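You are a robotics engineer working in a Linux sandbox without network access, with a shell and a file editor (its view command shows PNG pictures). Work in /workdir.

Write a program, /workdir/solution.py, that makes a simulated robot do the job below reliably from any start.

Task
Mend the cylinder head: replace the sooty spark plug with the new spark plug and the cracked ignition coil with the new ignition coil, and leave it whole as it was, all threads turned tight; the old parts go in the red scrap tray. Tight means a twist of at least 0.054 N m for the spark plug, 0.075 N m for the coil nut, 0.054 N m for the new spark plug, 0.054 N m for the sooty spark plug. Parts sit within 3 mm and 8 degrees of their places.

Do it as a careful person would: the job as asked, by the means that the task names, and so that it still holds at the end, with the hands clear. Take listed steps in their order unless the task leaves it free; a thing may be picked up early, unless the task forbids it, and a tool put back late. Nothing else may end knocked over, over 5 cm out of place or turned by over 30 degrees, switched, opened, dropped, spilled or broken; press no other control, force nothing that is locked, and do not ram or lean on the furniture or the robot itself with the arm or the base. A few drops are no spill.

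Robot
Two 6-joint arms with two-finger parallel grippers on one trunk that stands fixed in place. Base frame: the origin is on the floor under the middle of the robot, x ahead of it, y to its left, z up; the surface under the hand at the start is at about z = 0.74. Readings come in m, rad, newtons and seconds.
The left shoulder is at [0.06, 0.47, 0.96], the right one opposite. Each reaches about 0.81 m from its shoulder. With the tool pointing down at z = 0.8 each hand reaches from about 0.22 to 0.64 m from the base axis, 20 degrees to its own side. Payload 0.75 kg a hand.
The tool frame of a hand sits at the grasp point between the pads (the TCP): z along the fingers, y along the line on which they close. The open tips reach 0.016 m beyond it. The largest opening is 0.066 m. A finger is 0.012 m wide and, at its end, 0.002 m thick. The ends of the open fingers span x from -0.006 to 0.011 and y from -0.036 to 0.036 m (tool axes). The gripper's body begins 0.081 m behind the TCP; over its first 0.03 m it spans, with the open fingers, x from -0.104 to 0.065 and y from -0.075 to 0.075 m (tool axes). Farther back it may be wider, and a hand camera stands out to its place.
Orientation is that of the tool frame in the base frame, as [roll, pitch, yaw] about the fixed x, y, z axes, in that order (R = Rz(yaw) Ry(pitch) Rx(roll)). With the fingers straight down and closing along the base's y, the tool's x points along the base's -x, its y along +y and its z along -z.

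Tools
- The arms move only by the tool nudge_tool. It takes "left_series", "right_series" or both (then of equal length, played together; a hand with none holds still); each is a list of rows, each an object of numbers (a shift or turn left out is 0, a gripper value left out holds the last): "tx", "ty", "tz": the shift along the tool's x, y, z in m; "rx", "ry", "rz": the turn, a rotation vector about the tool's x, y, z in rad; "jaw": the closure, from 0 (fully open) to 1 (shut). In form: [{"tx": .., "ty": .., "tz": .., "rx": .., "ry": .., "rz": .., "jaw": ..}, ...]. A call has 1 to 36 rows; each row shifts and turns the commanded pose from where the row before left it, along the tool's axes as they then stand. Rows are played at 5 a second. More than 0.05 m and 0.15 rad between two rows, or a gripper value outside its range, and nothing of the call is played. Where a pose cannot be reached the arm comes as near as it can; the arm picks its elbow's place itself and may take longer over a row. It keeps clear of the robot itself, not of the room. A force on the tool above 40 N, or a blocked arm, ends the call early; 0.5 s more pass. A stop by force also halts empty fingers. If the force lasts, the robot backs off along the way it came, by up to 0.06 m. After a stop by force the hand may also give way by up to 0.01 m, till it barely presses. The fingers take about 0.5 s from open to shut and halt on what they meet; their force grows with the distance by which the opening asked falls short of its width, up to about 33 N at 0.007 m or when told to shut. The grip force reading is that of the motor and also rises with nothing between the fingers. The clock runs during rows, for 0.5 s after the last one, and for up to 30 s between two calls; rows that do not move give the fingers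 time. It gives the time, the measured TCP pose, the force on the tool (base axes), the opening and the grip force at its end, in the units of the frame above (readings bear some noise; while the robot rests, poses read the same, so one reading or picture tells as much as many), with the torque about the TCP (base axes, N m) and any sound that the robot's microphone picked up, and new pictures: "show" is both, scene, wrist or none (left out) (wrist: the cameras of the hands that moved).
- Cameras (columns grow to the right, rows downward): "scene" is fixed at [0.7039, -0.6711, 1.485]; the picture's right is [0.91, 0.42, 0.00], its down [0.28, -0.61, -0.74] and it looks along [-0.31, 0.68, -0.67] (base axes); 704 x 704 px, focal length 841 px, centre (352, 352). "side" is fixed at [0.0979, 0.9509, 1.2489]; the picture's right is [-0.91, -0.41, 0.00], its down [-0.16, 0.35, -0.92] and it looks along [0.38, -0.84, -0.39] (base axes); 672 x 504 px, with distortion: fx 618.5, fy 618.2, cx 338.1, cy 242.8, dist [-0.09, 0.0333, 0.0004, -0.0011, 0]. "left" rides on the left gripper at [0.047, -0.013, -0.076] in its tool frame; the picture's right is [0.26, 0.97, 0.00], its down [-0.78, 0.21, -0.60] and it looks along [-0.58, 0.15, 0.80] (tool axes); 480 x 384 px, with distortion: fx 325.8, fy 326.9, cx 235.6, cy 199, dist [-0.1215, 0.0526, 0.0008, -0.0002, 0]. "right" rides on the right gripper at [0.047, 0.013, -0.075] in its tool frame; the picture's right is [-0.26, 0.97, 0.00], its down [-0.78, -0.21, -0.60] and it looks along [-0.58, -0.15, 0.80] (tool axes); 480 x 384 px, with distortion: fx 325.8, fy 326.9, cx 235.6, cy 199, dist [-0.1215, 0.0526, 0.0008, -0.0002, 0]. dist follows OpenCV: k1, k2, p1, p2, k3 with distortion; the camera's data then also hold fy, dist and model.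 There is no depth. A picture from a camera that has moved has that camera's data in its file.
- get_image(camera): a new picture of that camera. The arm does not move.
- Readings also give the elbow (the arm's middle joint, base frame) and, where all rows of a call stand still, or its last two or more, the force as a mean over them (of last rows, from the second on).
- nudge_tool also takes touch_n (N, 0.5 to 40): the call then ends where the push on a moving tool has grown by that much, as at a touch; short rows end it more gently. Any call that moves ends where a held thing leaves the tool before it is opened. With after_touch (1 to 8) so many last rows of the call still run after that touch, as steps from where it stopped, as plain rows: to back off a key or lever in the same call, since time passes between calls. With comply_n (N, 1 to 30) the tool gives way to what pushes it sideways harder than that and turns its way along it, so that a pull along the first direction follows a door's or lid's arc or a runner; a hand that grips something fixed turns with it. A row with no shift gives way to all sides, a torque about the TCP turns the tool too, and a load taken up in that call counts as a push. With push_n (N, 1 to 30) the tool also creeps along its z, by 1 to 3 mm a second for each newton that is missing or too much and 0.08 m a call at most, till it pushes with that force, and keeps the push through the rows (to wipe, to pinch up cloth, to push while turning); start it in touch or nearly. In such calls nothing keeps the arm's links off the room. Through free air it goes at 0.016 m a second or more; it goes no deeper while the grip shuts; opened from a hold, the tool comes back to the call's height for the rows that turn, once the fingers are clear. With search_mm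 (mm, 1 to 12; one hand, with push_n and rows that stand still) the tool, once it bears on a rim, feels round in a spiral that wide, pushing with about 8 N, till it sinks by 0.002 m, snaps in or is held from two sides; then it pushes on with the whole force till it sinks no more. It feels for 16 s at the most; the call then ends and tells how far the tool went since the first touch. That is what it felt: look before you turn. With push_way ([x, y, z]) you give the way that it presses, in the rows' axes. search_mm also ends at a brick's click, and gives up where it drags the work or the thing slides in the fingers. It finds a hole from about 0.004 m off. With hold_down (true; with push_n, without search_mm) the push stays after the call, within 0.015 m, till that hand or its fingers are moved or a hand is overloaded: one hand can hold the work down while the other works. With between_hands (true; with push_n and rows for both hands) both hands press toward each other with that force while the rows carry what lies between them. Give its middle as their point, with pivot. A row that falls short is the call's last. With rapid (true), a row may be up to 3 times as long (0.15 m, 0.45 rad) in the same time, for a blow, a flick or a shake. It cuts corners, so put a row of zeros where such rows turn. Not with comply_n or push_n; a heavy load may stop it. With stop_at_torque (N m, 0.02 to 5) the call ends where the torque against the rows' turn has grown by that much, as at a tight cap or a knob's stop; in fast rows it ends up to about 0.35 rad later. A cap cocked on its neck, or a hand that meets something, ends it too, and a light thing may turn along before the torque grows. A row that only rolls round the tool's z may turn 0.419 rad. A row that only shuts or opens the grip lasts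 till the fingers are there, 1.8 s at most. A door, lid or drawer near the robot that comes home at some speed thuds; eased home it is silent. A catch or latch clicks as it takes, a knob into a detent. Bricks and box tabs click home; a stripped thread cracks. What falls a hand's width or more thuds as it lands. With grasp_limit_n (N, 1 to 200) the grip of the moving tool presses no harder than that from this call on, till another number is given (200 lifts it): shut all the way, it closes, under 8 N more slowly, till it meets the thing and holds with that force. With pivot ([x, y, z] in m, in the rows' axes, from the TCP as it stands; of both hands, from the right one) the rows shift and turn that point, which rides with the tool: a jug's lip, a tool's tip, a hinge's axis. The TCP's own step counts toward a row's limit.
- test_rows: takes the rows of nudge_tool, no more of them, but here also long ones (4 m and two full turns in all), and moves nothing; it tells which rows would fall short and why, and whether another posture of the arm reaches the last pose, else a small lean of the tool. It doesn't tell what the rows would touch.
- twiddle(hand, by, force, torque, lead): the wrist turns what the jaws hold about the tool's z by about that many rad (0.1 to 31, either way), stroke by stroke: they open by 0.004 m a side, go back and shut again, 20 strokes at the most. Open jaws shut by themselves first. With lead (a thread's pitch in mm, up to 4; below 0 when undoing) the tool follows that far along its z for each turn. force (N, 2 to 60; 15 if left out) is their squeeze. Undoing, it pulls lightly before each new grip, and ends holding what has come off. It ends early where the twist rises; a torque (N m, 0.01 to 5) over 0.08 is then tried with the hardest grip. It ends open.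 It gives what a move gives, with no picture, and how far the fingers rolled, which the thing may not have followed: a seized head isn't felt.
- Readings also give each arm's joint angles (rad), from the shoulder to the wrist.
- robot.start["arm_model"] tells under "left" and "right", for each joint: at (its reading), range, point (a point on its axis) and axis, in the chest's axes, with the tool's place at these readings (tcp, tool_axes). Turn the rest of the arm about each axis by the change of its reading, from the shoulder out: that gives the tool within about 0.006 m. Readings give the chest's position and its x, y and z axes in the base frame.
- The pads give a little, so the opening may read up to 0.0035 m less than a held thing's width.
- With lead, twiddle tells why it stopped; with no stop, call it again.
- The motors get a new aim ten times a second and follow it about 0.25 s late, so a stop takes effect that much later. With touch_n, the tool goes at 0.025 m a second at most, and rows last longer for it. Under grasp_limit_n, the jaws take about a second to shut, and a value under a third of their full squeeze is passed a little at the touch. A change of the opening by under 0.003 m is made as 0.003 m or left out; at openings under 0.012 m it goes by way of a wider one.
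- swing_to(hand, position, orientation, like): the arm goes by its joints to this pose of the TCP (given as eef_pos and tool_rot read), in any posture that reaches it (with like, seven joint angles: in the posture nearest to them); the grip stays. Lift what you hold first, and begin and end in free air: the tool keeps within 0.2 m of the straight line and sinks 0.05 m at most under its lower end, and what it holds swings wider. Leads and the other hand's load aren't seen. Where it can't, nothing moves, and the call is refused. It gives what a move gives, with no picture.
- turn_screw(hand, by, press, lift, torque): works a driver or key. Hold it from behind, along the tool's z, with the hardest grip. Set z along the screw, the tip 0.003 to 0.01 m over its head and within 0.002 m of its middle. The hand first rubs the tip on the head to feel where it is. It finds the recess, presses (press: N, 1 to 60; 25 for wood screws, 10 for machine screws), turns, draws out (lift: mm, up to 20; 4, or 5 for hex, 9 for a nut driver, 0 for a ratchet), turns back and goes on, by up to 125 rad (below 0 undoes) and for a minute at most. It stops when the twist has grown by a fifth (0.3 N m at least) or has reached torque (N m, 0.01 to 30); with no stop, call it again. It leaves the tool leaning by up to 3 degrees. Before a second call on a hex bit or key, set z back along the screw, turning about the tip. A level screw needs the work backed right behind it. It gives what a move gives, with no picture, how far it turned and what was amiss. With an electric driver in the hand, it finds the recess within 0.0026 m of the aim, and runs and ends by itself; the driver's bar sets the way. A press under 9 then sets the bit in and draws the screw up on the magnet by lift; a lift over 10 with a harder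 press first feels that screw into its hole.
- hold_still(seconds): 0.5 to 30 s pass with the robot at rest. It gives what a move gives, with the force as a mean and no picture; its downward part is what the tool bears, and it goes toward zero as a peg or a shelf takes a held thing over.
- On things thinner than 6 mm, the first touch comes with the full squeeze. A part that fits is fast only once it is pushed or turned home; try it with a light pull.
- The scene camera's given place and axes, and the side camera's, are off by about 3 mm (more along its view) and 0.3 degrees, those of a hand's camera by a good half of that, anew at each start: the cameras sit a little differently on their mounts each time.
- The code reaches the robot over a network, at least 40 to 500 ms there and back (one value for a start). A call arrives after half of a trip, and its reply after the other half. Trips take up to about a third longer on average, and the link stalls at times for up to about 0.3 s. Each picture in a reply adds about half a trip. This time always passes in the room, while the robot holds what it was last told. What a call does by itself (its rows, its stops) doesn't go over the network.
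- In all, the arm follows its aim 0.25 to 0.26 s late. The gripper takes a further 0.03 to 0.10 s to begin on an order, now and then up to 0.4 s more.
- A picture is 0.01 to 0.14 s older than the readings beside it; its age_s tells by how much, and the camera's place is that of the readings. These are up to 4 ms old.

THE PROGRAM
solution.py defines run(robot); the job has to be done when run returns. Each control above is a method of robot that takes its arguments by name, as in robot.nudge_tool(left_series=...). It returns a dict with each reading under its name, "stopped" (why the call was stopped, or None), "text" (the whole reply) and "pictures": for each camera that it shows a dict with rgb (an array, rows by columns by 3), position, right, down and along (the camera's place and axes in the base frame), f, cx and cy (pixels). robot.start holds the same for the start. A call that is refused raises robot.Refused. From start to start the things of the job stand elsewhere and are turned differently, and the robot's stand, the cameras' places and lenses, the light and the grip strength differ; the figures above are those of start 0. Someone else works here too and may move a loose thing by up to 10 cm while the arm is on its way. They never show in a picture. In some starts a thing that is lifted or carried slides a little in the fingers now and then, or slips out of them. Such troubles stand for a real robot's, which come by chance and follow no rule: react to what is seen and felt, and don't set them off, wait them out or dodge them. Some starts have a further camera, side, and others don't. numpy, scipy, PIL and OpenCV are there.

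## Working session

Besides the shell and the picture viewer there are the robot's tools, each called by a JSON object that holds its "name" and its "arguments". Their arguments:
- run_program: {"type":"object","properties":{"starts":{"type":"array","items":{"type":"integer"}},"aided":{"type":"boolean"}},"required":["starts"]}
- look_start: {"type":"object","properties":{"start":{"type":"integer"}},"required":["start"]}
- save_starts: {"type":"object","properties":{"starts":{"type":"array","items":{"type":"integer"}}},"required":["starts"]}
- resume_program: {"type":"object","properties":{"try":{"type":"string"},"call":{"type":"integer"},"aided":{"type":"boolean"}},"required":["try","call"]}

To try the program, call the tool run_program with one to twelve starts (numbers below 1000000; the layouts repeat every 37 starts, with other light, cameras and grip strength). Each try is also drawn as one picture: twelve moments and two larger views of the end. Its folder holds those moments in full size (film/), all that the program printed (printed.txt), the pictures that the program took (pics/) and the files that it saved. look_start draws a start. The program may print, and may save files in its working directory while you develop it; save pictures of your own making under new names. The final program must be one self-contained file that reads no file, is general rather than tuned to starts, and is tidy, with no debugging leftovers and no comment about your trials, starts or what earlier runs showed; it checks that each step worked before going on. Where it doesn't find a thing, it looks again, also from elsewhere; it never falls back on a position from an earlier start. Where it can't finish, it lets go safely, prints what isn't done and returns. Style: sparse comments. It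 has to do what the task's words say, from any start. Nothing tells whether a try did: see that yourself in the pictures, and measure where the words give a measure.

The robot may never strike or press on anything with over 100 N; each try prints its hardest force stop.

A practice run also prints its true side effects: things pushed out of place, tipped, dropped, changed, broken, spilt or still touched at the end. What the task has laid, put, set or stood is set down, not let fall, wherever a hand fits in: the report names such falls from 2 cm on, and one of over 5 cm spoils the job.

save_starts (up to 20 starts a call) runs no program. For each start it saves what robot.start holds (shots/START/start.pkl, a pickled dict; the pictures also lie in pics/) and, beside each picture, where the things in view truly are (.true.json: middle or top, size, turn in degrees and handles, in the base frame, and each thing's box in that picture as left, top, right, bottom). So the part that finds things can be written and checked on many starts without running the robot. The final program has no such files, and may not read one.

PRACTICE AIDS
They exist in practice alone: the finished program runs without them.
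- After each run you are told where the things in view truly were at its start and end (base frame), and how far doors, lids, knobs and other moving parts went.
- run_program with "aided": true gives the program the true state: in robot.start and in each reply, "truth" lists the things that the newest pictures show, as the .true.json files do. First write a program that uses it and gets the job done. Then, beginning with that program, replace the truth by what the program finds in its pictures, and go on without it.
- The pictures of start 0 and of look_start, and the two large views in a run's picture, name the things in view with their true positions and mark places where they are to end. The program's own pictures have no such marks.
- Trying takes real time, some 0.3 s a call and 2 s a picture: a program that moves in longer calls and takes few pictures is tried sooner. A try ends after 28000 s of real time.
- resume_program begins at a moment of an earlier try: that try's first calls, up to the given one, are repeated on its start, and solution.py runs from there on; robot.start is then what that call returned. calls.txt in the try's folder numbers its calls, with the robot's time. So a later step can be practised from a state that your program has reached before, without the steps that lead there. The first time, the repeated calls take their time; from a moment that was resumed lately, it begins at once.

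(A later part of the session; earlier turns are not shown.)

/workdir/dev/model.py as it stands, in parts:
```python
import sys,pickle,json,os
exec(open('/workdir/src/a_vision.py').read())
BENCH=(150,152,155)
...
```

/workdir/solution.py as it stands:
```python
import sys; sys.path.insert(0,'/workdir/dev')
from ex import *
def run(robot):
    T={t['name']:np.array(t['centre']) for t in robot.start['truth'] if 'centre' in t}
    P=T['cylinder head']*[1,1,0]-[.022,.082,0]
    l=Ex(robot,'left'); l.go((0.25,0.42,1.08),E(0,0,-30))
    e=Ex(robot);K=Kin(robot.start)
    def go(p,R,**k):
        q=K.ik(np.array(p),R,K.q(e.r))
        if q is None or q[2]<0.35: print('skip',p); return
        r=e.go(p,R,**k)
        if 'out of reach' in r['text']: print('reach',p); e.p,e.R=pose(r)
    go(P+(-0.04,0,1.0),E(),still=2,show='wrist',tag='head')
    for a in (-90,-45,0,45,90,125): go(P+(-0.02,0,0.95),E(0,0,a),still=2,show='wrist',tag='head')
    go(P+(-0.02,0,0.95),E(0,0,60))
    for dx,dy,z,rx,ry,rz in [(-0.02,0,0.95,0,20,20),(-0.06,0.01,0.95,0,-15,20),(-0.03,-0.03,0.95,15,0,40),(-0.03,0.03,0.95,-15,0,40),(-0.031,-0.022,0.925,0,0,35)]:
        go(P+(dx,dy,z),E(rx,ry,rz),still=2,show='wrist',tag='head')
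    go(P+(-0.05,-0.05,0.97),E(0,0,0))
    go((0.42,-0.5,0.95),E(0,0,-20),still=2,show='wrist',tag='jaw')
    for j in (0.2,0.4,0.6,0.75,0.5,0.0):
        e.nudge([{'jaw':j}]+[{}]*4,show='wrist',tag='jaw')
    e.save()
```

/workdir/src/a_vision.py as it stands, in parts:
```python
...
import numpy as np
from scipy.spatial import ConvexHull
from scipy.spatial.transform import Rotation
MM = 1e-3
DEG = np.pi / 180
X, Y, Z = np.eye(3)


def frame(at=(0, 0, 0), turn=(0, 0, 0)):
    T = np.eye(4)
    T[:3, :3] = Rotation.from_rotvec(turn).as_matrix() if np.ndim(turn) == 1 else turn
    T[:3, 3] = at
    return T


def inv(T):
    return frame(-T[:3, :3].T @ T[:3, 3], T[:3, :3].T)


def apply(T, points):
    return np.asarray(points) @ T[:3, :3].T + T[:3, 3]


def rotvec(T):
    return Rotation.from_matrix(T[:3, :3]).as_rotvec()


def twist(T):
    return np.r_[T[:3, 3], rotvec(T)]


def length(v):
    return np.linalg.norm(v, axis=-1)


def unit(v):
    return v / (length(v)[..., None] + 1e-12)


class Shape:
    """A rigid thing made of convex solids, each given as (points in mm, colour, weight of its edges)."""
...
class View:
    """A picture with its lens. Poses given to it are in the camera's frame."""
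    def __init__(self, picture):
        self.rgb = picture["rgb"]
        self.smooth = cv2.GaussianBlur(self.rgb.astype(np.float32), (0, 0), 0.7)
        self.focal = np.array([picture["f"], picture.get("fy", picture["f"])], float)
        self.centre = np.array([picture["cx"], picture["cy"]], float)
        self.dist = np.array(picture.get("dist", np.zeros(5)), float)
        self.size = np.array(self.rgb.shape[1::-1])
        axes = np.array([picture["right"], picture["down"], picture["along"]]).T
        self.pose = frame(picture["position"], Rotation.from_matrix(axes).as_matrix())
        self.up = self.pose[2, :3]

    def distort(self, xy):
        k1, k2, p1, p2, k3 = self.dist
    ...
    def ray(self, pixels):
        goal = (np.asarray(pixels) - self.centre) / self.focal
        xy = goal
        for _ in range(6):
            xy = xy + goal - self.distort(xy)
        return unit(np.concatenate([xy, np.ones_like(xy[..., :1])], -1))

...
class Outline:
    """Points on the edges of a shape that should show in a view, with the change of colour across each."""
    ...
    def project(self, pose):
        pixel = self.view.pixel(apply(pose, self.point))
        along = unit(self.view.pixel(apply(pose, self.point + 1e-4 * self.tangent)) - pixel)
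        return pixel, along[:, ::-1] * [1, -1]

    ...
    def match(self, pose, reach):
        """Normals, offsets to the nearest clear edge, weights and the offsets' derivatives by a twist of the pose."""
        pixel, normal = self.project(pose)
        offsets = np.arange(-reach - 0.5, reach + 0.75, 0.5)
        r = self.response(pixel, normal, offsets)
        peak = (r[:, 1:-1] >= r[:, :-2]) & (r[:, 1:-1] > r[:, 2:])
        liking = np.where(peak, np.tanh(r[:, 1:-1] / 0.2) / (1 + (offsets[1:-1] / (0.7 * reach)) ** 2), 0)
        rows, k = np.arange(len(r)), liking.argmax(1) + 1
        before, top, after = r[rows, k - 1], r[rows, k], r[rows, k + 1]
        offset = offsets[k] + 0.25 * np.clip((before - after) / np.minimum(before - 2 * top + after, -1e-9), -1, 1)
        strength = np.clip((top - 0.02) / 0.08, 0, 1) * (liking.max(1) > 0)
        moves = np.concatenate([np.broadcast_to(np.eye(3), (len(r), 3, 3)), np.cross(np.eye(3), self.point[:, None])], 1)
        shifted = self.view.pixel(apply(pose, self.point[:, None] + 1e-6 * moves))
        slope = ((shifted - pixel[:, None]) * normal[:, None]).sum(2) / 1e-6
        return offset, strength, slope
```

```bash
cd /workdir; python3 - <<'E'
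s=open('src/a_vision.py').read()
s=s.replace("X, Y, Z = np.eye(3)\n","X, Y, Z = np.eye(3)\nBENCH = (150, 152, 155)\n")
s=s.replace('''        """Normals, offsets to the nearest clear edge, weights and the offsets' derivatives by a twist of the pose."""''','''        """Offsets to the nearest clear edge, how clear it is, and the offsets' derivatives by a twist of the pose."""''')
s=s.replace('''        self.up = self.pose[2, :3]
''','''        self.up = self.pose[2, :3]
        self.gradient = None
''')
s+='''
    def best_shift(self, pose, reach):
        """The pose, swung about the camera to where the outline meets the picture's edges best, and its score."""
        view = self.view
        if view.gradient is None:
            soft = cv2.GaussianBlur(view.smooth, (0, 0), 1.0)
            both = np.stack([cv2.Sobel(soft, cv2.CV_32F, *d) for d in ((1, 0), (0, 1))], -1)
            view.gradient = both.reshape(*soft.shape[:2], 6) / (0.6 * soft.mean(2) + 24)[..., None]
        gradient = np.pad(view.gradient, ((reach, reach), (reach, reach), (0, 0)))
        pixel, normal = self.project(pose)
        wanted = (unit(self.change)[:, :, None] * normal[:, None]).reshape(-1, 6).astype(np.float32)
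        span = 2 * reach + 1
        score = sum(weight * np.tanh(gradient[y:y + span:2, x:x + span:2] @ want)
                    for (x, y), want, weight in zip(pixel.round().astype(int), wanted, self.weight))
        shift = np.array(np.unravel_index(score.argmax(), score.shape)[::-1]) * 2 - reach
        a, b = view.ray(np.array([pixel.mean(0), pixel.mean(0) + shift]))
        return frame(turn=np.cross(a, b)) @ pose, score.max() / self.weight.sum()


class Fit:
    """The pose of a shape in a view, from a prior pose and the covariance of a twist about it."""

    def __init__(self, view, shape, prior, cov, others=(), search=0, reach=5, start=None):
        pose = prior if start is None else start
        self.pose, self.cov, self.quality, self.count = pose, cov, 0.0, 0
        info = np.linalg.inv(cov)
        outline = Outline(view, shape, pose, others)
        if search and len(outline.point) >= 12:
            pose = outline.best_shift(pose, search)[0]
        for turn, width in enumerate(np.geomspace(reach, 1.5, 9).round(1).clip(1.5).tolist() + [1.5] * 3):
            if turn in (3, 7) or (search and turn == 0):
                outline = Outline(view, shape, pose, others)
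            if len(outline.point) < 12:
                return
            offset, strength, slope = outline.match(pose, round(2 * width) / 2)
            weight = strength * outline.weight / (1 + (offset / (0.35 * width)) ** 2) / (0.5 * width) ** 2
            hessian = slope.T @ (slope * weight[:, None]) + info
            step = np.linalg.solve(hessian, slope.T @ (weight * offset) - info @ twist(inv(prior) @ pose))
            pose = pose @ frame(step[:3], step[3:])
        self.pose, self.cov, self.count, self.outline = pose, np.linalg.inv(hessian), len(offset), outline
        self.quality = np.average((strength > 0.3) & (np.abs(offset) < 0.9), weights=outline.weight)


def spread(shift, turn):
    """Covariance of a twist from its deviations in mm and degrees."""
    return np.diag(np.r_[np.broadcast_to(shift, 3) * MM, np.broadcast_to(turn, 3) * DEG] ** 2)


def hues(view):
    """Hue in degrees, saturation and brightness against the bench, with the colour cast taken out."""
    rgb = view.smooth.reshape(-1, 3)
    grey = rgb[(np.ptp(rgb, axis=1) < 0.3 * rgb.max(1)) & (rgb.mean(1) > np.percentile(rgb.mean(1), 50))]
    white = np.median(grey, axis=0) if len(grey) else np.full(3, 128.0)
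    hsv = cv2.cvtColor(view.smooth / white.astype(np.float32), cv2.COLOR_RGB2HSV)
    return (hsv[..., 0] + 180) % 360 - 180, hsv[..., 1], hsv[..., 2]


def blobs(mask, least):
    """Pixel lists of a mask's patches, the largest first."""
    count, labels, stats, _ = cv2.connectedComponentsWithStats(mask.astype(np.uint8))
    order = 1 + np.argsort(-stats[1:, cv2.CC_STAT_AREA])
    return [np.argwhere(labels == k)[:, ::-1].astype(float) for k in order if stats[k, cv2.CC_STAT_AREA] >= least]
'''
open('src/a_vision.py','w').write(s)
E
cat > src/b_models.py <<'E'


def ring(x, y, z, radius, sides=20, phase=0):
    angle = phase * DEG + np.arange(sides) * 2 * np.pi / sides
    return np.c_[x + radius * np.cos(angle), y + radius * np.sin(angle), np.full(sides, z)]


def lathe(x, y, profile, sides=20, phase=0):
    return np.vstack([ring(x, y, z, radius, sides, phase) for z, radius in profile])


def rod(x, y, z0, z1, radius, sides=20, phase=0):
    return lathe(x, y, [(z0, radius), (z1, radius)], sides, phase)


def box(x0, x1, y0, y1, z0, z1):
    return np.array(list(itertools.product((x0, x1), (y0, y1), (z0, z1))), float)


def slab(x0, x1, y0, y1, z0, z1, radius, fillet=0):
    """A box with round upright corners and a fillet round its top."""
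    levels = [(z0, 0), (z1 - fillet, 0)]
    if fillet:
        levels += [(z1 - 0.5 * fillet, 0.134 * fillet), (z1 - 0.134 * fillet, 0.5 * fillet), (z1, 0.98 * fillet)]
    corners = [(x1 - radius, y1 - radius), (x0 + radius, y1 - radius), (x0 + radius, y0 + radius), (x1 - radius, y0 + radius)]
    return np.vstack([ring(x, y, z, radius - inset, 12, 90 * k)[:4] for z, inset in levels for k, (x, y) in enumerate(corners)])


def placed(solids, pose):
    return [(apply(pose, points * MM) / MM, colour, weight) for points, colour, weight in solids]


# The work frame has its origin on the bench under the faulty plug, x towards the valve cover and y along the head.
ALLOY, BRASS, BLACK, BROWN = (175, 175, 172), (190, 165, 80), (45, 45, 48), (160, 90, 55)
EAR_ANGLE = np.arctan2(-22, -31)
EAR = np.array([38, 0, -23]) * MM
PLUG_SEAT = frame((0, 0, 58 * MM))
COIL_SEAT = frame((0, 0, 164 * MM), EAR_ANGLE * Z)
NUT_SEAT = frame(apply(COIL_SEAT, EAR))
STUD_TOP = 148 * MM
PLUG_IN_BLOCK = frame((0, 36.3 * MM, 5 * MM))
COIL_IN_BLOCK = frame((0, -28 * MM, 72 * MM), EAR_ANGLE * Z)


def coil_solids(new=True, bare=False):
    """Origin in the middle of the top, the ear along x."""
    colour = BLACK if new else BROWN
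    solids = [(slab(-17.7, 17.7, -15.1, 15.1, -27.3, 0, 3, 3), colour, 1),
              (np.vstack([rod(38, 0, -27, -23, 10), box(16, 17, -10, 10, -27, -23)]), colour, 1),
              (slab(-31.2, -16, -9.6, 9.6, -18, -7.6, 1.5), (85, 88, 97), 1),
              (lathe(0, 0, [(-66.3, 11.2), (-27, 10)]), (30, 28, 28) if new else (55, 40, 30), 1)]
    return solids + [(rod(38, 0, -24, -22.8, 7.1), (170, 170, 175), 1)] * bare


def nut_solids():
    """Origin in the middle of the flange's underside."""
    return [(rod(0, 0, 0, 1.2, 8.3), BRASS, 1), (rod(0, 0, 1, 9.8, 6.8), BRASS, 0.3), (rod(0, 0, 5, 9.85, 4.5), (70, 58, 25), 1)]


def plug_solids(new=True):
    """Origin at the tip."""
    steel, china = ((150, 148, 145), (225, 225, 225)) if new else ((95, 60, 30), (90, 80, 65))
    return [(rod(0, 0, 2, 12, 5, 16), steel, 0.5), (rod(0, 0, 12, 31, 7.4, 16), steel, 0.5),
            (rod(0, 0, 30, 62, 5.2, 16), china, 1), (rod(0, 0, 60, 71.8, 2.8, 12), (170, 170, 175), 0.3)]


def head_solids():
    """The head with the two sound cylinders fitted and the faulty one bare."""
    solids = [(slab(-48.6, 95, -52.7, 216.7, 46, 68.2, 7.8), ALLOY, 0.5),
              (slab(-46, 92, -50, 214, 5, 60, 4), ALLOY, 0),
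              (box(-51.2, 96.8, -59.5, 223.5, 0, 9.2), ALLOY, 0.3),
              (slab(28.7, 91, -52.1, 216.1, 68, 72.7, 2.2), BLACK, 1),
              (slab(39, 85.4, -43.4, 207.4, 72, 113.5, 7.8, 7.8), BLACK, 0.7),
              (rod(63.6, 180.9, 113, 120.2, 20.1), (235, 150, 20), 0.3)]
    for y in (-23.2, 187.2):
        solids += [(box(x, x + 30, y - 17.9, y + 17.9, 0, 3.5), (55, 85, 140), 1) for x in (-80.1, 94)]
        solids += [(rod(-67.8, y, 3, 8.3, 5.3), (190, 190, 200), 0.2)]
    for y in (-41, 41, 123, 205):
        solids += [(rod(4.5, y, 68, 74.1, 7.6, 6, 28), (105, 107, 120), 0.4), (rod(33.8, y, 72, 77.6, 4.2, 6), (130, 115, 55), 0.7)]
    for y in (0, 82, 164):
        shift = frame((0, y * MM, 0))
        px, py, _ = apply(shift, NUT_SEAT[:3, 3]) / MM
        solids += [(lathe(px, py, [(68.2, 12), (74.3, 7.7)]), (160, 160, 157), 1),
                   (lathe(px, py, [(68, 7.7), (137, 8)]), ALLOY, 1),
                   (rod(px, py, 137, STUD_TOP / MM, 3, 12), (170, 172, 180), 0),
                   (slab(-13.8, 13.8, -19.2, 19.2, 0, 1, 10.4)[:, ::-1] + (-48.8, y, 33.2), (35, 35, 35), 0.7)]
        if y:
            solids += placed(coil_solids(), shift @ COIL_SEAT) + placed(nut_solids(), shift @ NUT_SEAT)
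            solids += [(rod(0, y, 68, 100, 7.4), (150, 150, 155), 0)]
    return solids


def block_solids():
    return [(slab(-30.2, 30.2, -65.4, 65.4, 0, 28, 4.3, 0.8), (200, 155, 95), 1),
            (rod(0, 36.3, 20, 28.1, 9), (70, 45, 20), 0.5), (rod(0, -28, 20, 28.1, 12.6), (70, 45, 20), 0.3)]


def finger_solids(gap):
    """Both fingers in the tool frame."""
    tip = np.array([(8.9, -0.1, 15.6), (-1.4, -0.1, 15.6), (8.4, 2.2, 15.6), (-1.4, 2.2, 15.6)])
    root = np.array([(24.6, 5.5, -40), (-21.4, 5.5, -40), (19.5, 26.4, -40), (-21.4, 26.4, -40)])
    parts = [(np.vstack([tip, root]), 1), (np.vstack([root, 1.25 * root - 0.25 * tip]), 0),
             (rod(16.6, -53.2, 7.3, 25.1, 12.4)[:, [0, 2, 1]], 0.3), (box(-25, 22, 7.3, 25.1, -85, -54), 0)]
    return [((points + (0, gap / MM / 2, 0)) * (1, side, 1), (25, 25, 25), weight) for side in (-1, 1) for points, weight in parts]
E
cat > src/c_arm.py <<'E'


class Trouble(Exception):
    """A step that could not be done."""


def downward(at, yaw=0.0, lean=(0, 0, 0)):
    """Tool pose with the fingers down and the hand camera towards the robot at yaw 0, then leant by a rotation vector."""
    return frame(at, (frame(turn=lean) @ frame(turn=yaw * Z))[:3, :3] @ np.diag([-1.0, 1, -1]))


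def between(a, b, share):
    step = frame(turn=share * rotvec(inv(a) @ b))
    return frame(a[:3, 3] + share * (b[:3, 3] - a[:3, 3]), (a @ step)[:3, :3])


def raised(pose, height):
    return frame(height * Z) @ pose


class Arm:
    """One arm. Its poses are true ones in the work frame, from the readings and what its camera has shown."""

    PLAY = np.array([1.5, 10, 6, 2, 2.5, 2.5]) * 1e-3
    STRAY = spread(0.4, 0.12)
    OPEN = 0.066

    def __init__(self, robot, side):
        self.robot, self.side = robot, side
        start = robot.start
        model = start["arm_model"][side]
        self.joints = [k for k, (low, high) in enumerate(model["range"]) if high > low]
        chest = frame(start["chest position"], np.transpose(start["chest axes"]))
        self.zero, self.limits = (np.array(model[key])[self.joints] for key in ("at", "range"))
        self.pivots = apply(chest, model["point"])[self.joints]
        self.axes = unit(np.array(model["axis"])[self.joints] @ chest[:3, :3].T)
        self.home = chest @ frame(model["tcp"], Rotation.from_matrix(np.transpose(model["tool_axes"])).as_matrix())
        self.lead = np.zeros(6)
        self.read(start)
        self.base = np.eye(4)
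        self.nominal_mount = inv(self.reading) @ View(start["pictures"][side]).pose
        # Errors of the joints' zeros, the base in the work frame, the camera's mount and the pose of the moment.
        self.errors = np.zeros(24)
        self.cov = block_diag(np.diag(np.array([25, 8, 8, 50, 25, 45]) ** 2 * 1e-6),
                              spread((20, 20, 5), (0.3, 0.3, 4)), spread(2, 0.25), self.STRAY)

    def forward(self, q):
        pose, axes, pivots = np.eye(4), [], []
        for turn, axis, pivot in zip(Rotation.from_rotvec(self.axes * (q - self.zero)[:, None]).as_matrix(), self.axes, self.pivots):
            axes.append(pose[:3, :3] @ axis)
            pivots.append(apply(pose, pivot))
            pose = pose @ frame(pivot - turn @ pivot, turn)
        pose = pose @ self.home
        return pose, np.vstack([np.cross(axes, pose[:3, 3] - pivots).T, np.transpose(axes)])

    def inverse(self, goal, q):
        scale = np.array([1, 1, 1, 0.2, 0.2, 0.2])
        for _ in range(60):
            pose, jacobian = self.forward(q)
            miss = scale * np.r_[goal[:3, 3] - pose[:3, 3], rotvec(goal @ inv(pose))]
            if length(miss) < 2e-6:
                return q
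            jacobian = jacobian * scale[:, None]
            step = np.linalg.solve(jacobian.T @ jacobian + 1e-5 * np.eye(6), jacobian.T @ miss)
            q = np.clip(q + step * min(1, 0.3 / np.abs(step).max()), *self.limits.T)
        return None

    def read(self, reply):
        self.reply = reply
        self.reading = frame(reply[self.side + "_eef_pos"], Rotation.from_euler("xyz", reply[self.side + "_tool_rot"]).as_matrix())
        q = np.array(reply[self.side + "_joint angles"])[self.joints]
        exact = self.inverse(self.reading, q)
        self.q = q if exact is None else exact
        self.gap = reply[self.side + "_finger_gap"]

    def pose_at(self, q, errors):
        return frame(errors[6:9], errors[9:12]) @ self.base @ self.forward(q + errors[:6])[0] @ frame(errors[18:21], errors[21:])

    def mount_at(self, errors):
        return frame(errors[12:15], errors[15:18]) @ self.nominal_mount

    @property
    def pose(self):
        return self.pose_at(self.q, self.errors)

    @property
    def camera(self):
        return self.pose @ self.mount_at(self.errors)

    def solve(self, goal, q=None):
        """Joint readings that put the tool at a pose, or None where it is out of easy reach."""
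        e = self.errors
        q = self.inverse(inv(frame(e[6:9], e[9:12]) @ self.base) @ goal @ inv(frame(e[18:21], e[21:])), (self.q if q is None else q) + e[:6])
        if q is None:
            return None
        q = q - e[:6]
        room = np.array([0.05, 0.05, 0.2, 0.05, 0.05, 0.05])
        return q if ((q > self.limits[:, 0] + room) & (q < self.limits[:, 1] - room)).all() else None

    def learn(self, pose_of, view, shape, others=(), least=0.45, **options):
        """Fit a shape whose pose in the camera's frame depends on the errors, and refine them by it."""
        prior = pose_of(self.errors)
        slope = np.array([twist(inv(prior) @ pose_of(self.errors + 1e-6 * e)) for e in np.eye(24)]).T / 1e-6
        cov = slope @ self.cov @ slope.T + spread(0.05, 0.02)
        fit = Fit(view, shape, prior, cov, others, **options)
        if fit.quality >= least:
            gain = self.cov @ slope.T @ np.linalg.inv(cov)
            for _ in range(3):
                self.errors = self.errors + gain @ twist(inv(pose_of(self.errors)) @ fit.pose)
            self.cov = self.cov - gain @ (cov - fit.cov) @ gain.T
        return fit

    def call(self, control, **arguments):
        before, q = self.reading, self.q
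        self.read(getattr(self.robot, control)(**arguments))
        if control != "get_image":
            moved = twist(inv(before) @ self.reading)
            fade = np.r_[np.ones(18), np.full(6, 0.93 * np.exp(-(length(moved[:3]) + 0.1 * length(moved[3:])) / 0.06))]
            self.errors = self.errors * fade
            self.cov = self.cov * np.outer(fade, fade)
            self.cov[18:, 18:] += (1 - fade[-1] ** 2) * self.STRAY
        return self.q - q

    def act(self, control, **arguments):
        """A call after which the commanded pose isn't known."""
        moved = self.call(control, **arguments)
        self.lead = self.PLAY * np.tanh(moved / 0.005) * 0.5
        return self.reply

    def nudge(self, rows, **options):
        return self.act("nudge_tool", **{self.side + "_series": rows}, **options)

    def jaw(self, gap, **options):
        rows = [{"jaw": float(np.clip(1 - gap / self.OPEN, 0, 1))}, {}]
        self.lead = self.lead - self.call("nudge_tool", **{self.side + "_series": rows}, **options)

    def path(self, goals, pace):
        """Joint angles for each row through these poses, slowing at both ends."""
        path, pose = [self.q], self.pose
        for goal in goals:
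            change = twist(inv(pose) @ goal)
            count = int(np.ceil(max(length(change[:3]) / pace, length(change[3:5]) / 0.09, abs(change[5]) / 0.1, 1e-6)))
            for k in range(1, count + 1):
                share = k / count
                path.append(self.solve(between(pose, goal, share - 0.04 * np.sin(2 * np.pi * share)), path[-1]))
                if path[-1] is None:
                    return None
            pose = goal
        return path

    def move(self, *goals, pace=0.025, rest=1, gap=None, **options):
        """Go through these poses, leading each joint by the play that its friction gives. False if stopped early."""
        path = self.path(goals, pace)
        if path is None:
            raise Trouble("a pose is out of reach")
        while len(path) > 1:
            part, path = path[:31], path[30:]
            aims = [self.q + self.lead]
            lead = self.lead
            for a, b in zip(part, part[1:]):
                share = np.clip(np.abs(b - a) / 0.0015, 0, 1) ** 2
                lead = lead + share * (self.PLAY * np.sign(b - a) - lead)
                aims.append(b + lead)
            poses = [self.forward(q)[0] for q in aims]
            rows = [dict(zip(("tx", "ty", "tz", "rx", "ry", "rz"), twist(inv(a) @ b).tolist())) for a, b in zip(poses, poses[1:])]
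            if gap is not None:
                rows[0]["jaw"] = float(np.clip(1 - gap / self.OPEN, 0, 1))
            last = len(path) <= 1
            moved = self.call("nudge_tool", **{self.side + "_series": rows + [{}] * (rest * last)},
                              **(options if last else {k: v for k, v in options.items() if k != "show"}))
            if self.reply["stopped"] or "out of reach" in self.reply["text"]:
                self.lead = np.zeros(6)
                return False
            trust = 0.6 * np.clip(np.abs(moved) / 0.005, 0, 1) * last
            self.lead = trust * lead + (1 - trust) * (aims[-1] - self.q)
        return True

    def miss(self, goal):
        """How far the tool is from a pose, in mm, with a degree counted as one."""
        change = twist(inv(goal) @ self.pose)
        return max(length(change[:3]) / MM, length(change[3:]) / DEG)

    def settle(self, goal, within=0.6, tries=4, **options):
        for _ in range(tries):
            if self.miss(goal) < within:
                break
            if not self.move(goal, **options):
                return False
        return True

    def view(self):
        if self.side not in self.reply.get("pictures", {}):
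            self.call("get_image", camera=self.side)
        view = View(self.reply["pictures"][self.side])
        view.up = self.camera[2, :3]
        return view

    def fingers(self):
        return Shape(finger_solids(self.gap)), inv(self.mount_at(self.errors))

    def calibrate(self):
        """Find how the camera sits on the hand from the fingers' outline at several openings."""
        good = 0
        for gap in (self.OPEN, 0.04, 0.022, 0.05, self.OPEN):
            self.jaw(gap, show="wrist")
            fit = self.learn(lambda e: inv(self.mount_at(e)), self.view(), self.fingers()[0], least=0.7, reach=5 if good else 20)
            good += fit.quality >= 0.7
        return good >= 2
E
sed -i 's/^from scipy.spatial import ConvexHull/from scipy.linalg import block_diag\nfrom scipy.spatial import ConvexHull/' src/a_vision.py
cat > src/d_task.py <<'E'


class Job:
    def __init__(self, robot):
        self.arm, self.spare_arm = Arm(robot, "right"), Arm(robot, "left")
        self.fitted = {"plug": placed(plug_solids(False), PLUG_SEAT), "coil": placed(coil_solids(False), COIL_SEAT),
                       "nut": placed(nut_solids(), NUT_SEAT)}
        self.held = None

    def head(self):
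        return Shape(head_solids() + sum(self.fitted.values(), []))

    def in_hand(self):
        things = [self.arm.fingers()]
        if self.held:
            things.append((self.held[0], things[0][1] @ self.held[1]))
        return things

    def on_plane(self, view, pixels, height):
        camera = self.arm.camera
        rays = view.ray(pixels) @ camera[:3, :3].T
        return camera[:3, 3] + rays * ((height - camera[2, 3]) / np.minimum(rays[..., 2], -0.05))[..., None]

    def see_head(self, **options):
        arm = self.arm
        return arm.learn(lambda e: inv(arm.pose_at(arm.q, e) @ arm.mount_at(e)), arm.view(), self.head(), self.in_hand(), **options)

    def find_head(self):
        arm = self.arm
        self.spare_arm.move(downward((0.25, 0.42, 1.08), -0.5), pace=0.035)
        arm.move(downward((0.36, -0.42, 1.05)), pace=0.035)
        arm.calibrate()
        for x, y in ((0.34, -0.14), (0.38, -0.22), (0.3, -0.05), (0.42, -0.3)):
            arm.move(downward((x, y, 1.05)), pace=0.035, rest=2, show="wrist")
            view = arm.view()
            hue, saturation, _ = hues(view)
            best = None
            for patch in blobs((hue > 9) & (hue < 27) & (saturation > 0.45), 150)[:4]:
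                spot = self.on_plane(view, patch.mean(0), 0.895)
                for yaw in np.array([0, -15, 15, -30, 30]) * DEG:
                    pose = inv(arm.camera) @ frame(spot - 0.155 * Z, yaw * Z)
                    fit = Fit(view, self.head(), pose, spread((20, 20, 10), (4, 4, 8)), self.in_hand(), search=20, reach=12)
                    if fit.count > 300 and (best is None or fit.quality > best.quality):
                        best = fit
                    if best and best.quality > 0.6:
                        break
            if best and best.quality > 0.55:
                found = arm.camera @ best.pose
                top = apply(found, 0.15 * Z)
                arm.base = inv(frame(top - 0.15 * Z, rotvec(found) * Z))
                self.see_head(start=best.pose, reach=3)
                return
        raise Trouble("the cylinder head was not found")

    def survey_head(self):
        for at, yaw in (((-0.05, 0.02, 0.24), -40), ((-0.03, -0.03, 0.21), 85), ((-0.04, -0.01, 0.2), 30)):
            self.arm.move(downward(at, yaw * DEG), rest=2, show="wrist")
            self.see_head(search=16)
E
cat > dev/harness.py <<'E'

import pickle as _pk, os as _os, time as _tm
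np.set_printoptions(precision=1, suppress=True, linewidth=200)
_LOG=[]; _N=[0]; _F=open('trace.txt','a'); _PIC=[]
def T(*a): print(*a,file=_F,flush=True)
def mm(T_): return np.r_[T_[:3,3]/MM]
def tilt(T_): return np.array([T_[0,2],T_[1,2]])/DEG
class Spy:
    def __init__(s,robot): s._r=robot; s.start=robot.start; s.Refused=robot.Refused
    def __getattr__(s,n):
        def f(**k):
            _N[0]+=1
            r=getattr(s._r,n)(**k); _LOG.append((_N[0],n,k,r)); s.last=r
            extra=[l for l in r['text'].split('\n') if l and not l.startswith(('time_s','left_','right_','chest','right joints','left joints'))]
            kk={a:(len(b) if 'series' in a else b) for a,b in k.items()}
            T(f"#{_N[0]} t={r.get('time_s')} {n} {kk} gap={r.get('right_finger_gap')} F={r.get('right_wrist_force')} Tz={r.get('right_ft_torque',[0]*3)[2]}",*extra)
            return r
        return f
def _overlay(view,fit):
    k=2;im=(255*(cv2.resize(view.rgb[...,::-1],None,fx=k,fy=k,interpolation=cv2.INTER_CUBIC)/255.)**0.7).astype(np.uint8)
    key=view.rgb[::40,::40].tobytes()
    if _PIC and _PIC[0]==key: im=_PIC[1]
    o=fit.outline;off,st,_=o.match(fit.pose,1.5)
    for u,a,s in zip(o.project(fit.pose)[0],off,st):
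        cv2.circle(im,tuple(np.round(((u+0.5)*k-0.5)*16).astype(int)),14,(0,255,0) if s>0.3 and abs(a)<0.9 else (0,0,255),-1,cv2.LINE_AA,4)
    _PIC[:]=[key,im];_os.makedirs('ov',exist_ok=True);cv2.imwrite(f'ov/{_N[0]:03d}.jpg',im)
_fi=Fit.__init__
def _fit(s,view,shape,prior,cov,*a,**k):
    _fi(s,view,shape,prior,cov,*a,**k)
    if s.count:
        if s.quality>0.3 or not k.get('search'): _overlay(view,s)
        T(f'    fit n={s.count} solids={len(shape.planes)} q={s.quality:.2f} d=',twist(inv(prior)@s.pose)/([MM]*3+[DEG]*3),'sd',np.sqrt(np.diag(s.cov))/([MM]*3+[DEG]*3))
Fit.__init__=_fit
_mv=Arm.move
def _move(s,*g,**k):
    ok=_mv(s,*g,**k);T('    at',mm(s.pose),'miss',mm(s.pose)-mm(g[-1]),rotvec(s.pose@inv(g[-1]))/DEG);return ok
Arm.move=_move
def truth(job,*names):
    r=job.arm.robot.last
    for t in r.get('truth',[]):
        if 'centre' in t and any(n==t['name'] for n in names):
            c=np.array(t['centre'])-job.origin
            if t['name']!='coil nut' or abs(c[1]-.06)>.003 and abs(c[1]-.142)>.003: T('    TRUTH',t['name'],c/MM,'yaw',t['yaw'],'tilt',t['tilt'])
def checkpoint(job,name):
    rb=job.arm.robot;job.arm.robot=job.spare_arm.robot=None
    _pk.dump((_N[0],job.__dict__|{'arm':job.arm.__dict__,'spare_arm':job.spare_arm.__dict__,'held':job.held and (job.held[0].__dict__,)+tuple(job.held[1:])}),open(f'ck_{name}.pkl','wb'))
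    job.arm.robot=job.spare_arm.robot=rb;T('CHECKPOINT',name,_N[0]);print('checkpoint',name,_N[0])
def begin(robot,ck=None):
    robot=Spy(robot);robot.last=robot.start
    if ck is None:
        job=Job(robot)
        h=[t for t in robot.start.get('truth',[]) if t['name']=='cylinder head']
        job.origin=np.array(h[0]['centre'])-[.022,.082,.074] if h else None
        return job
    _N[0],d=_pk.load(open('/workdir/runs/'+ck,'rb'));job=Job.__new__(Job);job.__dict__=d
    for a in('arm','spare_arm'):
        o=Arm.__new__(Arm);o.__dict__=d[a];o.robot=robot;d[a]=o
    if job.held:
        o=Shape.__new__(Shape);o.__dict__=job.held[0];job.held=(o,)+job.held[1:]
    return job
def end():
    _pk.dump(_LOG,open('log.pkl','wb'))
E
cat > dev/mk.sh <<'E'
#!/bin/sh
cd /workdir; cat src/a_vision.py src/b_models.py src/c_arm.py src/d_task.py dev/harness.py $1 > solution.py; python3 -m py_compile solution.py
E
chmod +x dev/mk.sh
cat > dev/x.py <<'E'
def run(robot):
    job=begin(robot);arm=job.arm
    try:
        job.find_head();job.survey_head()
        T(arm.errors*1e3)
        grip=downward(apply(NUT_SEAT,(0,0,0.0156+0.003)),EAR_ANGLE+np.pi)
        arm.move(raised(grip,0.025),gap=0.026,rest=2,show='wrist');job.see_head()
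        arm.settle(raised(grip,0.012));job.see_head()
        arm.move(grip,pace=0.006);arm.settle(grip);job.see_head()
        checkpoint(job,'nut')
        for i in range(6):
            r=arm.act('twiddle',hand='right',by=-6.3,force=20,lead=-1.0)
            T('   at',mm(arm.pose),tilt(arm.pose),rotvec(inv(grip)@arm.pose)/DEG)
            job.see_head();truth(job,'coil nut')
            if 'come off' in r['text'] or 'came off' in r['text']: break
    finally: end()
E
dev/mk.sh dev/x.py
```

```text
(no output)
```

{"name": "run_program", "arguments": {"starts": [25], "aided": true}}

```text
start 25: the program crashed; ended at 41 s after 14 calls; force stops 0; side effects: none; picture: runs/007_start25/film.png
truly, at the start (base frame, m): cylinder head middle [0.405, -0.055, 0.814], turned -90.0 degrees; spark plug middle [0.383, 0.027, 0.834], turned -90.0 degrees; ignition coil middle [0.378, 0.024, 0.871], turned -90.0 degrees; coil nut middle [0.352, 0.005, 0.886], turned -90.0 degrees; spark plug middle [0.383, -0.055, 0.834], turned -90.0 degrees; ignition coil middle [0.378, -0.058, 0.871], turned -90.0 degrees; coil nut middle [0.352, -0.077, 0.886], turned -90.0 degrees; new spark plug middle [0.363, -0.315, 0.781], turned -57.0 degrees; new ignition coil middle [0.394, -0.374, 0.778], turned -57.0 degrees; coil nut middle [0.352, -0.159, 0.886], turned -90.0 degrees; sooty spark plug middle [0.383, -0.137, 0.834], turned -90.0 degrees; cracked ignition coil middle [0.378, -0.14, 0.871], turned -90.0 degrees; red scrap tray top [0.34, 0.225, 0.744], turned -90.0 degrees; red scrap tray middle [0.34, 0.225, 0.755], turned -90.0 degrees; spares block middle [0.382, -0.346, 0.754], turned -57.0 degrees
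truly, at the end (base frame, m): cylinder head middle [0.405, -0.055, 0.814], turned -90.0 degrees; spark plug middle [0.383, 0.027, 0.834], turned -90.0 degrees; ignition coil middle [0.378, 0.024, 0.871], turned -90.0 degrees; coil nut middle [0.352, 0.005, 0.886], turned -90.0 degrees; spark plug middle [0.383, -0.055, 0.834], turned -90.0 degrees; ignition coil middle [0.378, -0.058, 0.871], turned -90.0 degrees; coil nut middle [0.352, -0.077, 0.886], turned -90.0 degrees; new spark plug middle [0.363, -0.315, 0.781], turned -57.0 degrees; new ignition coil middle [0.394, -0.374, 0.778], turned -57.0 degrees; coil nut middle [0.352, -0.159, 0.886], turned -90.0 degrees; sooty spark plug middle [0.383, -0.137, 0.834], turned -90.0 degrees; cracked ignition coil middle [0.378, -0.14, 0.871], turned -90.0 degrees; red scrap tray top [0.34, 0.225, 0.744], turned -90.0 degrees; spares block middle [0.382, -0.346, 0.754], turned -57.0 degrees; red scrap tray middle [0.34, 0.225, 0.755], turned -90.0 degrees
Traceback (most recent call last):
  File "solution.py", line 715, in run
    arm.settle(raised(grip,0.012));job.see_head()
                                   ~~~~~~~~~~~~^^
  File "solution.py", line 613, in see_head
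    return arm.learn(lambda e: inv(arm.pose_at(arm.q, e) @ arm.mount_at(e)), arm.view(), self.head(), self.in_hand(), **options)
                                                                             ~~~~~~~~^^
  File "solution.py", line 572, in view
    self.call("get_image", camera=self.side)
    ~~~~~~~~~^^^^^^^^^^^^^^^^^^^^^^^^^^^^^^^
  File "solution.py", line 494, in call
    self.read(getattr(self.robot, control)(**arguments))
    ~~~~~~~~~^^^^^^^^^^^^^^^^^^^^^^^^^^^^^^^^^^^^^^^^^^^
  File "solution.py", line 449, in read
    self.reading = frame(reply[self.side + "_eef_pos"], Rotation.from_euler("xyz", reply[self.side + "_tool_rot"]).as_matrix())
                         ~~~~~^^^^^^^^^^^^^^^^^^^^^^^^
KeyError: 'right_eef_pos'
```

```bash
cd /workdir; cut -c1-420 runs/007_start25/trace.txt
```

```text
#1 t=3.1 nudge_tool {'left_series': 11} gap=0.066 F=[0.3, -0.3, -1.0] Tz=0.04
    at [ 247.8  420.1 1079.7] miss [-2.2  0.1 -0.3] [-0.8 -0.2 -0. ]
#2 t=5.9 nudge_tool {'right_series': 9} gap=0.066 F=[3.6, 1.7, 0.2] Tz=-0.02
    at [ 358.3 -421.5 1050. ] miss [-1.7 -1.5 -0. ] [ 0.5  0.3 -0.2]
#3 t=7.3 nudge_tool {'right_series': 2, 'show': 'wrist'} gap=0.066 F=[2.9, 0.9, 0.8] Tz=-0.04
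    fit n=261 solids=8 q=0.95 d= [-5.  -0.2  3.4 -0.  -0.1  0. ] sd [0.  0.  0.1 0.1 0.1 0.1]
#4 t=9.7 nudge_tool {'right_series': 2, 'show': 'wrist'} gap=0.0401 F=[3.0, 0.3, 0.3] Tz=0.0
    fit n=279 solids=8 q=0.96 d= [-0.1 -0.   0.   0.  -0.  -0. ] sd [0.  0.  0.1 0.1 0.1 0. ]
#5 t=11.7 nudge_tool {'right_series': 2, 'show': 'wrist'} gap=0.0221 F=[3.0, 1.3, 1.3] Tz=0.02
    fit n=319 solids=8 q=0.94 d= [-0. -0. -0.  0. -0. -0.] sd [0.  0.  0.1 0.  0.  0. ]
#6 t=13.8 nudge_tool {'right_series': 2, 'show': 'wrist'} gap=0.05 F=[1.4, 0.0, -0.4] Tz=-0.01
    fit n=257 solids=8 q=0.96 d= [ 0.  0. -0. -0.  0.  0.] sd [0.  0.  0.1 0.  0.  0. ]
#7 t=16.1 nudge_tool {'right_series': 2, 'show': 'wrist'} gap=0.066 F=[0.3, 0.0, -1.0] Tz=0.0
    fit n=260 solids=8 q=0.95 d= [ 0. -0.  0. -0.  0.  0.] sd [0.  0.  0.1 0.  0.  0. ]
#8 t=19.9 nudge_tool {'right_series': 11, 'show': 'wrist'} gap=0.066 F=[-2.3, -3.2, -1.8] Tz=0.01
    at [ 340.  -137.6 1045.7] miss [-0.   2.4 -4.3] [-0.4 -0.   0.2]
    fit n=905 solids=59 q=0.77 d= [ 1.2  5.9  0.1  1.4  1.9 -0.6] sd [0.1 0.1 0.2 0.1 0.1 0. ]
    fit n=910 solids=59 q=0.76 d= [-5.   3.7  0.2  1.4  1.9  0. ] sd [0.1 0.1 0.2 0.1 0.1 0. ]
#9 t=24.3 nudge_tool {'right_series': 10, 'show': 'wrist'} gap=0.066 F=[0.9, -0.6, 1.7] Tz=0.01
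    at [-47.6  20.  239.1] miss [ 2.4 -0.  -0.9] [-0.4 -0.2 -0.2]
    fit n=878 solids=59 q=0.75 d= [-0.4  1.1 -0.1 -0.   0.  -0. ] sd [0.1 0.1 0.1 0.  0.  0. ]
#10 t=30.8 nudge_tool {'right_series': 24, 'show': 'wrist'} gap=0.066 F=[3.6, 2.9, 0.6] Tz=-0.01
    at [-30.9 -30.1 209.6] miss [-0.9 -0.1 -0.4] [0.  0.2 0.2]
    fit n=1521 solids=59 q=0.77 d= [ 0.3 -0.3  0.  -0.1 -0.2  0.1] sd [0.1 0.1 0.1 0.  0.  0. ]
#11 t=35.3 nudge_tool {'right_series': 12, 'show': 'wrist'} gap=0.066 F=[-2.6, -2.6, -0.9] Tz=-0.02
    at [-39.5 -10.2 199.6] miss [ 0.5 -0.2 -0.4] [-0.  -0.1 -0.1]
    fit n=1203 solids=59 q=0.76 d= [ 0.2 -0.   0.2 -0.   0.1  0.1] sd [0.1 0.1 0.1 0.  0.  0. ]
[  4.8   3.6   3.9 -36.4 -11.2  -3.2  -9.5   4.    1.3  -3.3  -2.3  -7.1   5.1   0.2  -3.5  -0.3   1.8   0.    0.2   0.2   0.1  -0.   -0.8   1.4]
#12 t=37.8 nudge_tool {'right_series': 3, 'show': 'wrist'} gap=0.0258 F=[0.8, 0.7, 1.2] Tz=0.05
    at [-30.7 -22.1 185.4] miss [ 0.3 -0.1  0.8] [ 0.1 -0.2 -0. ]
    fit n=925 solids=59 q=0.78 d= [ 0.3  0.1  0.  -0.  -0.1 -0.1] sd [0.1 0.1 0.1 0.  0.  0. ]
#13 t=40.1 nudge_tool {'right_series': 2} gap=0.0258 F=[0.3, 0.1, 1.8] Tz=0.0
    at [-31.  -22.1 171.8] miss [ 0.  -0.1  0.2] [-0.2  0.2  0.1]
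#14 t=None get_image {'camera': 'right'} gap=None F=None Tz=0 taken
```

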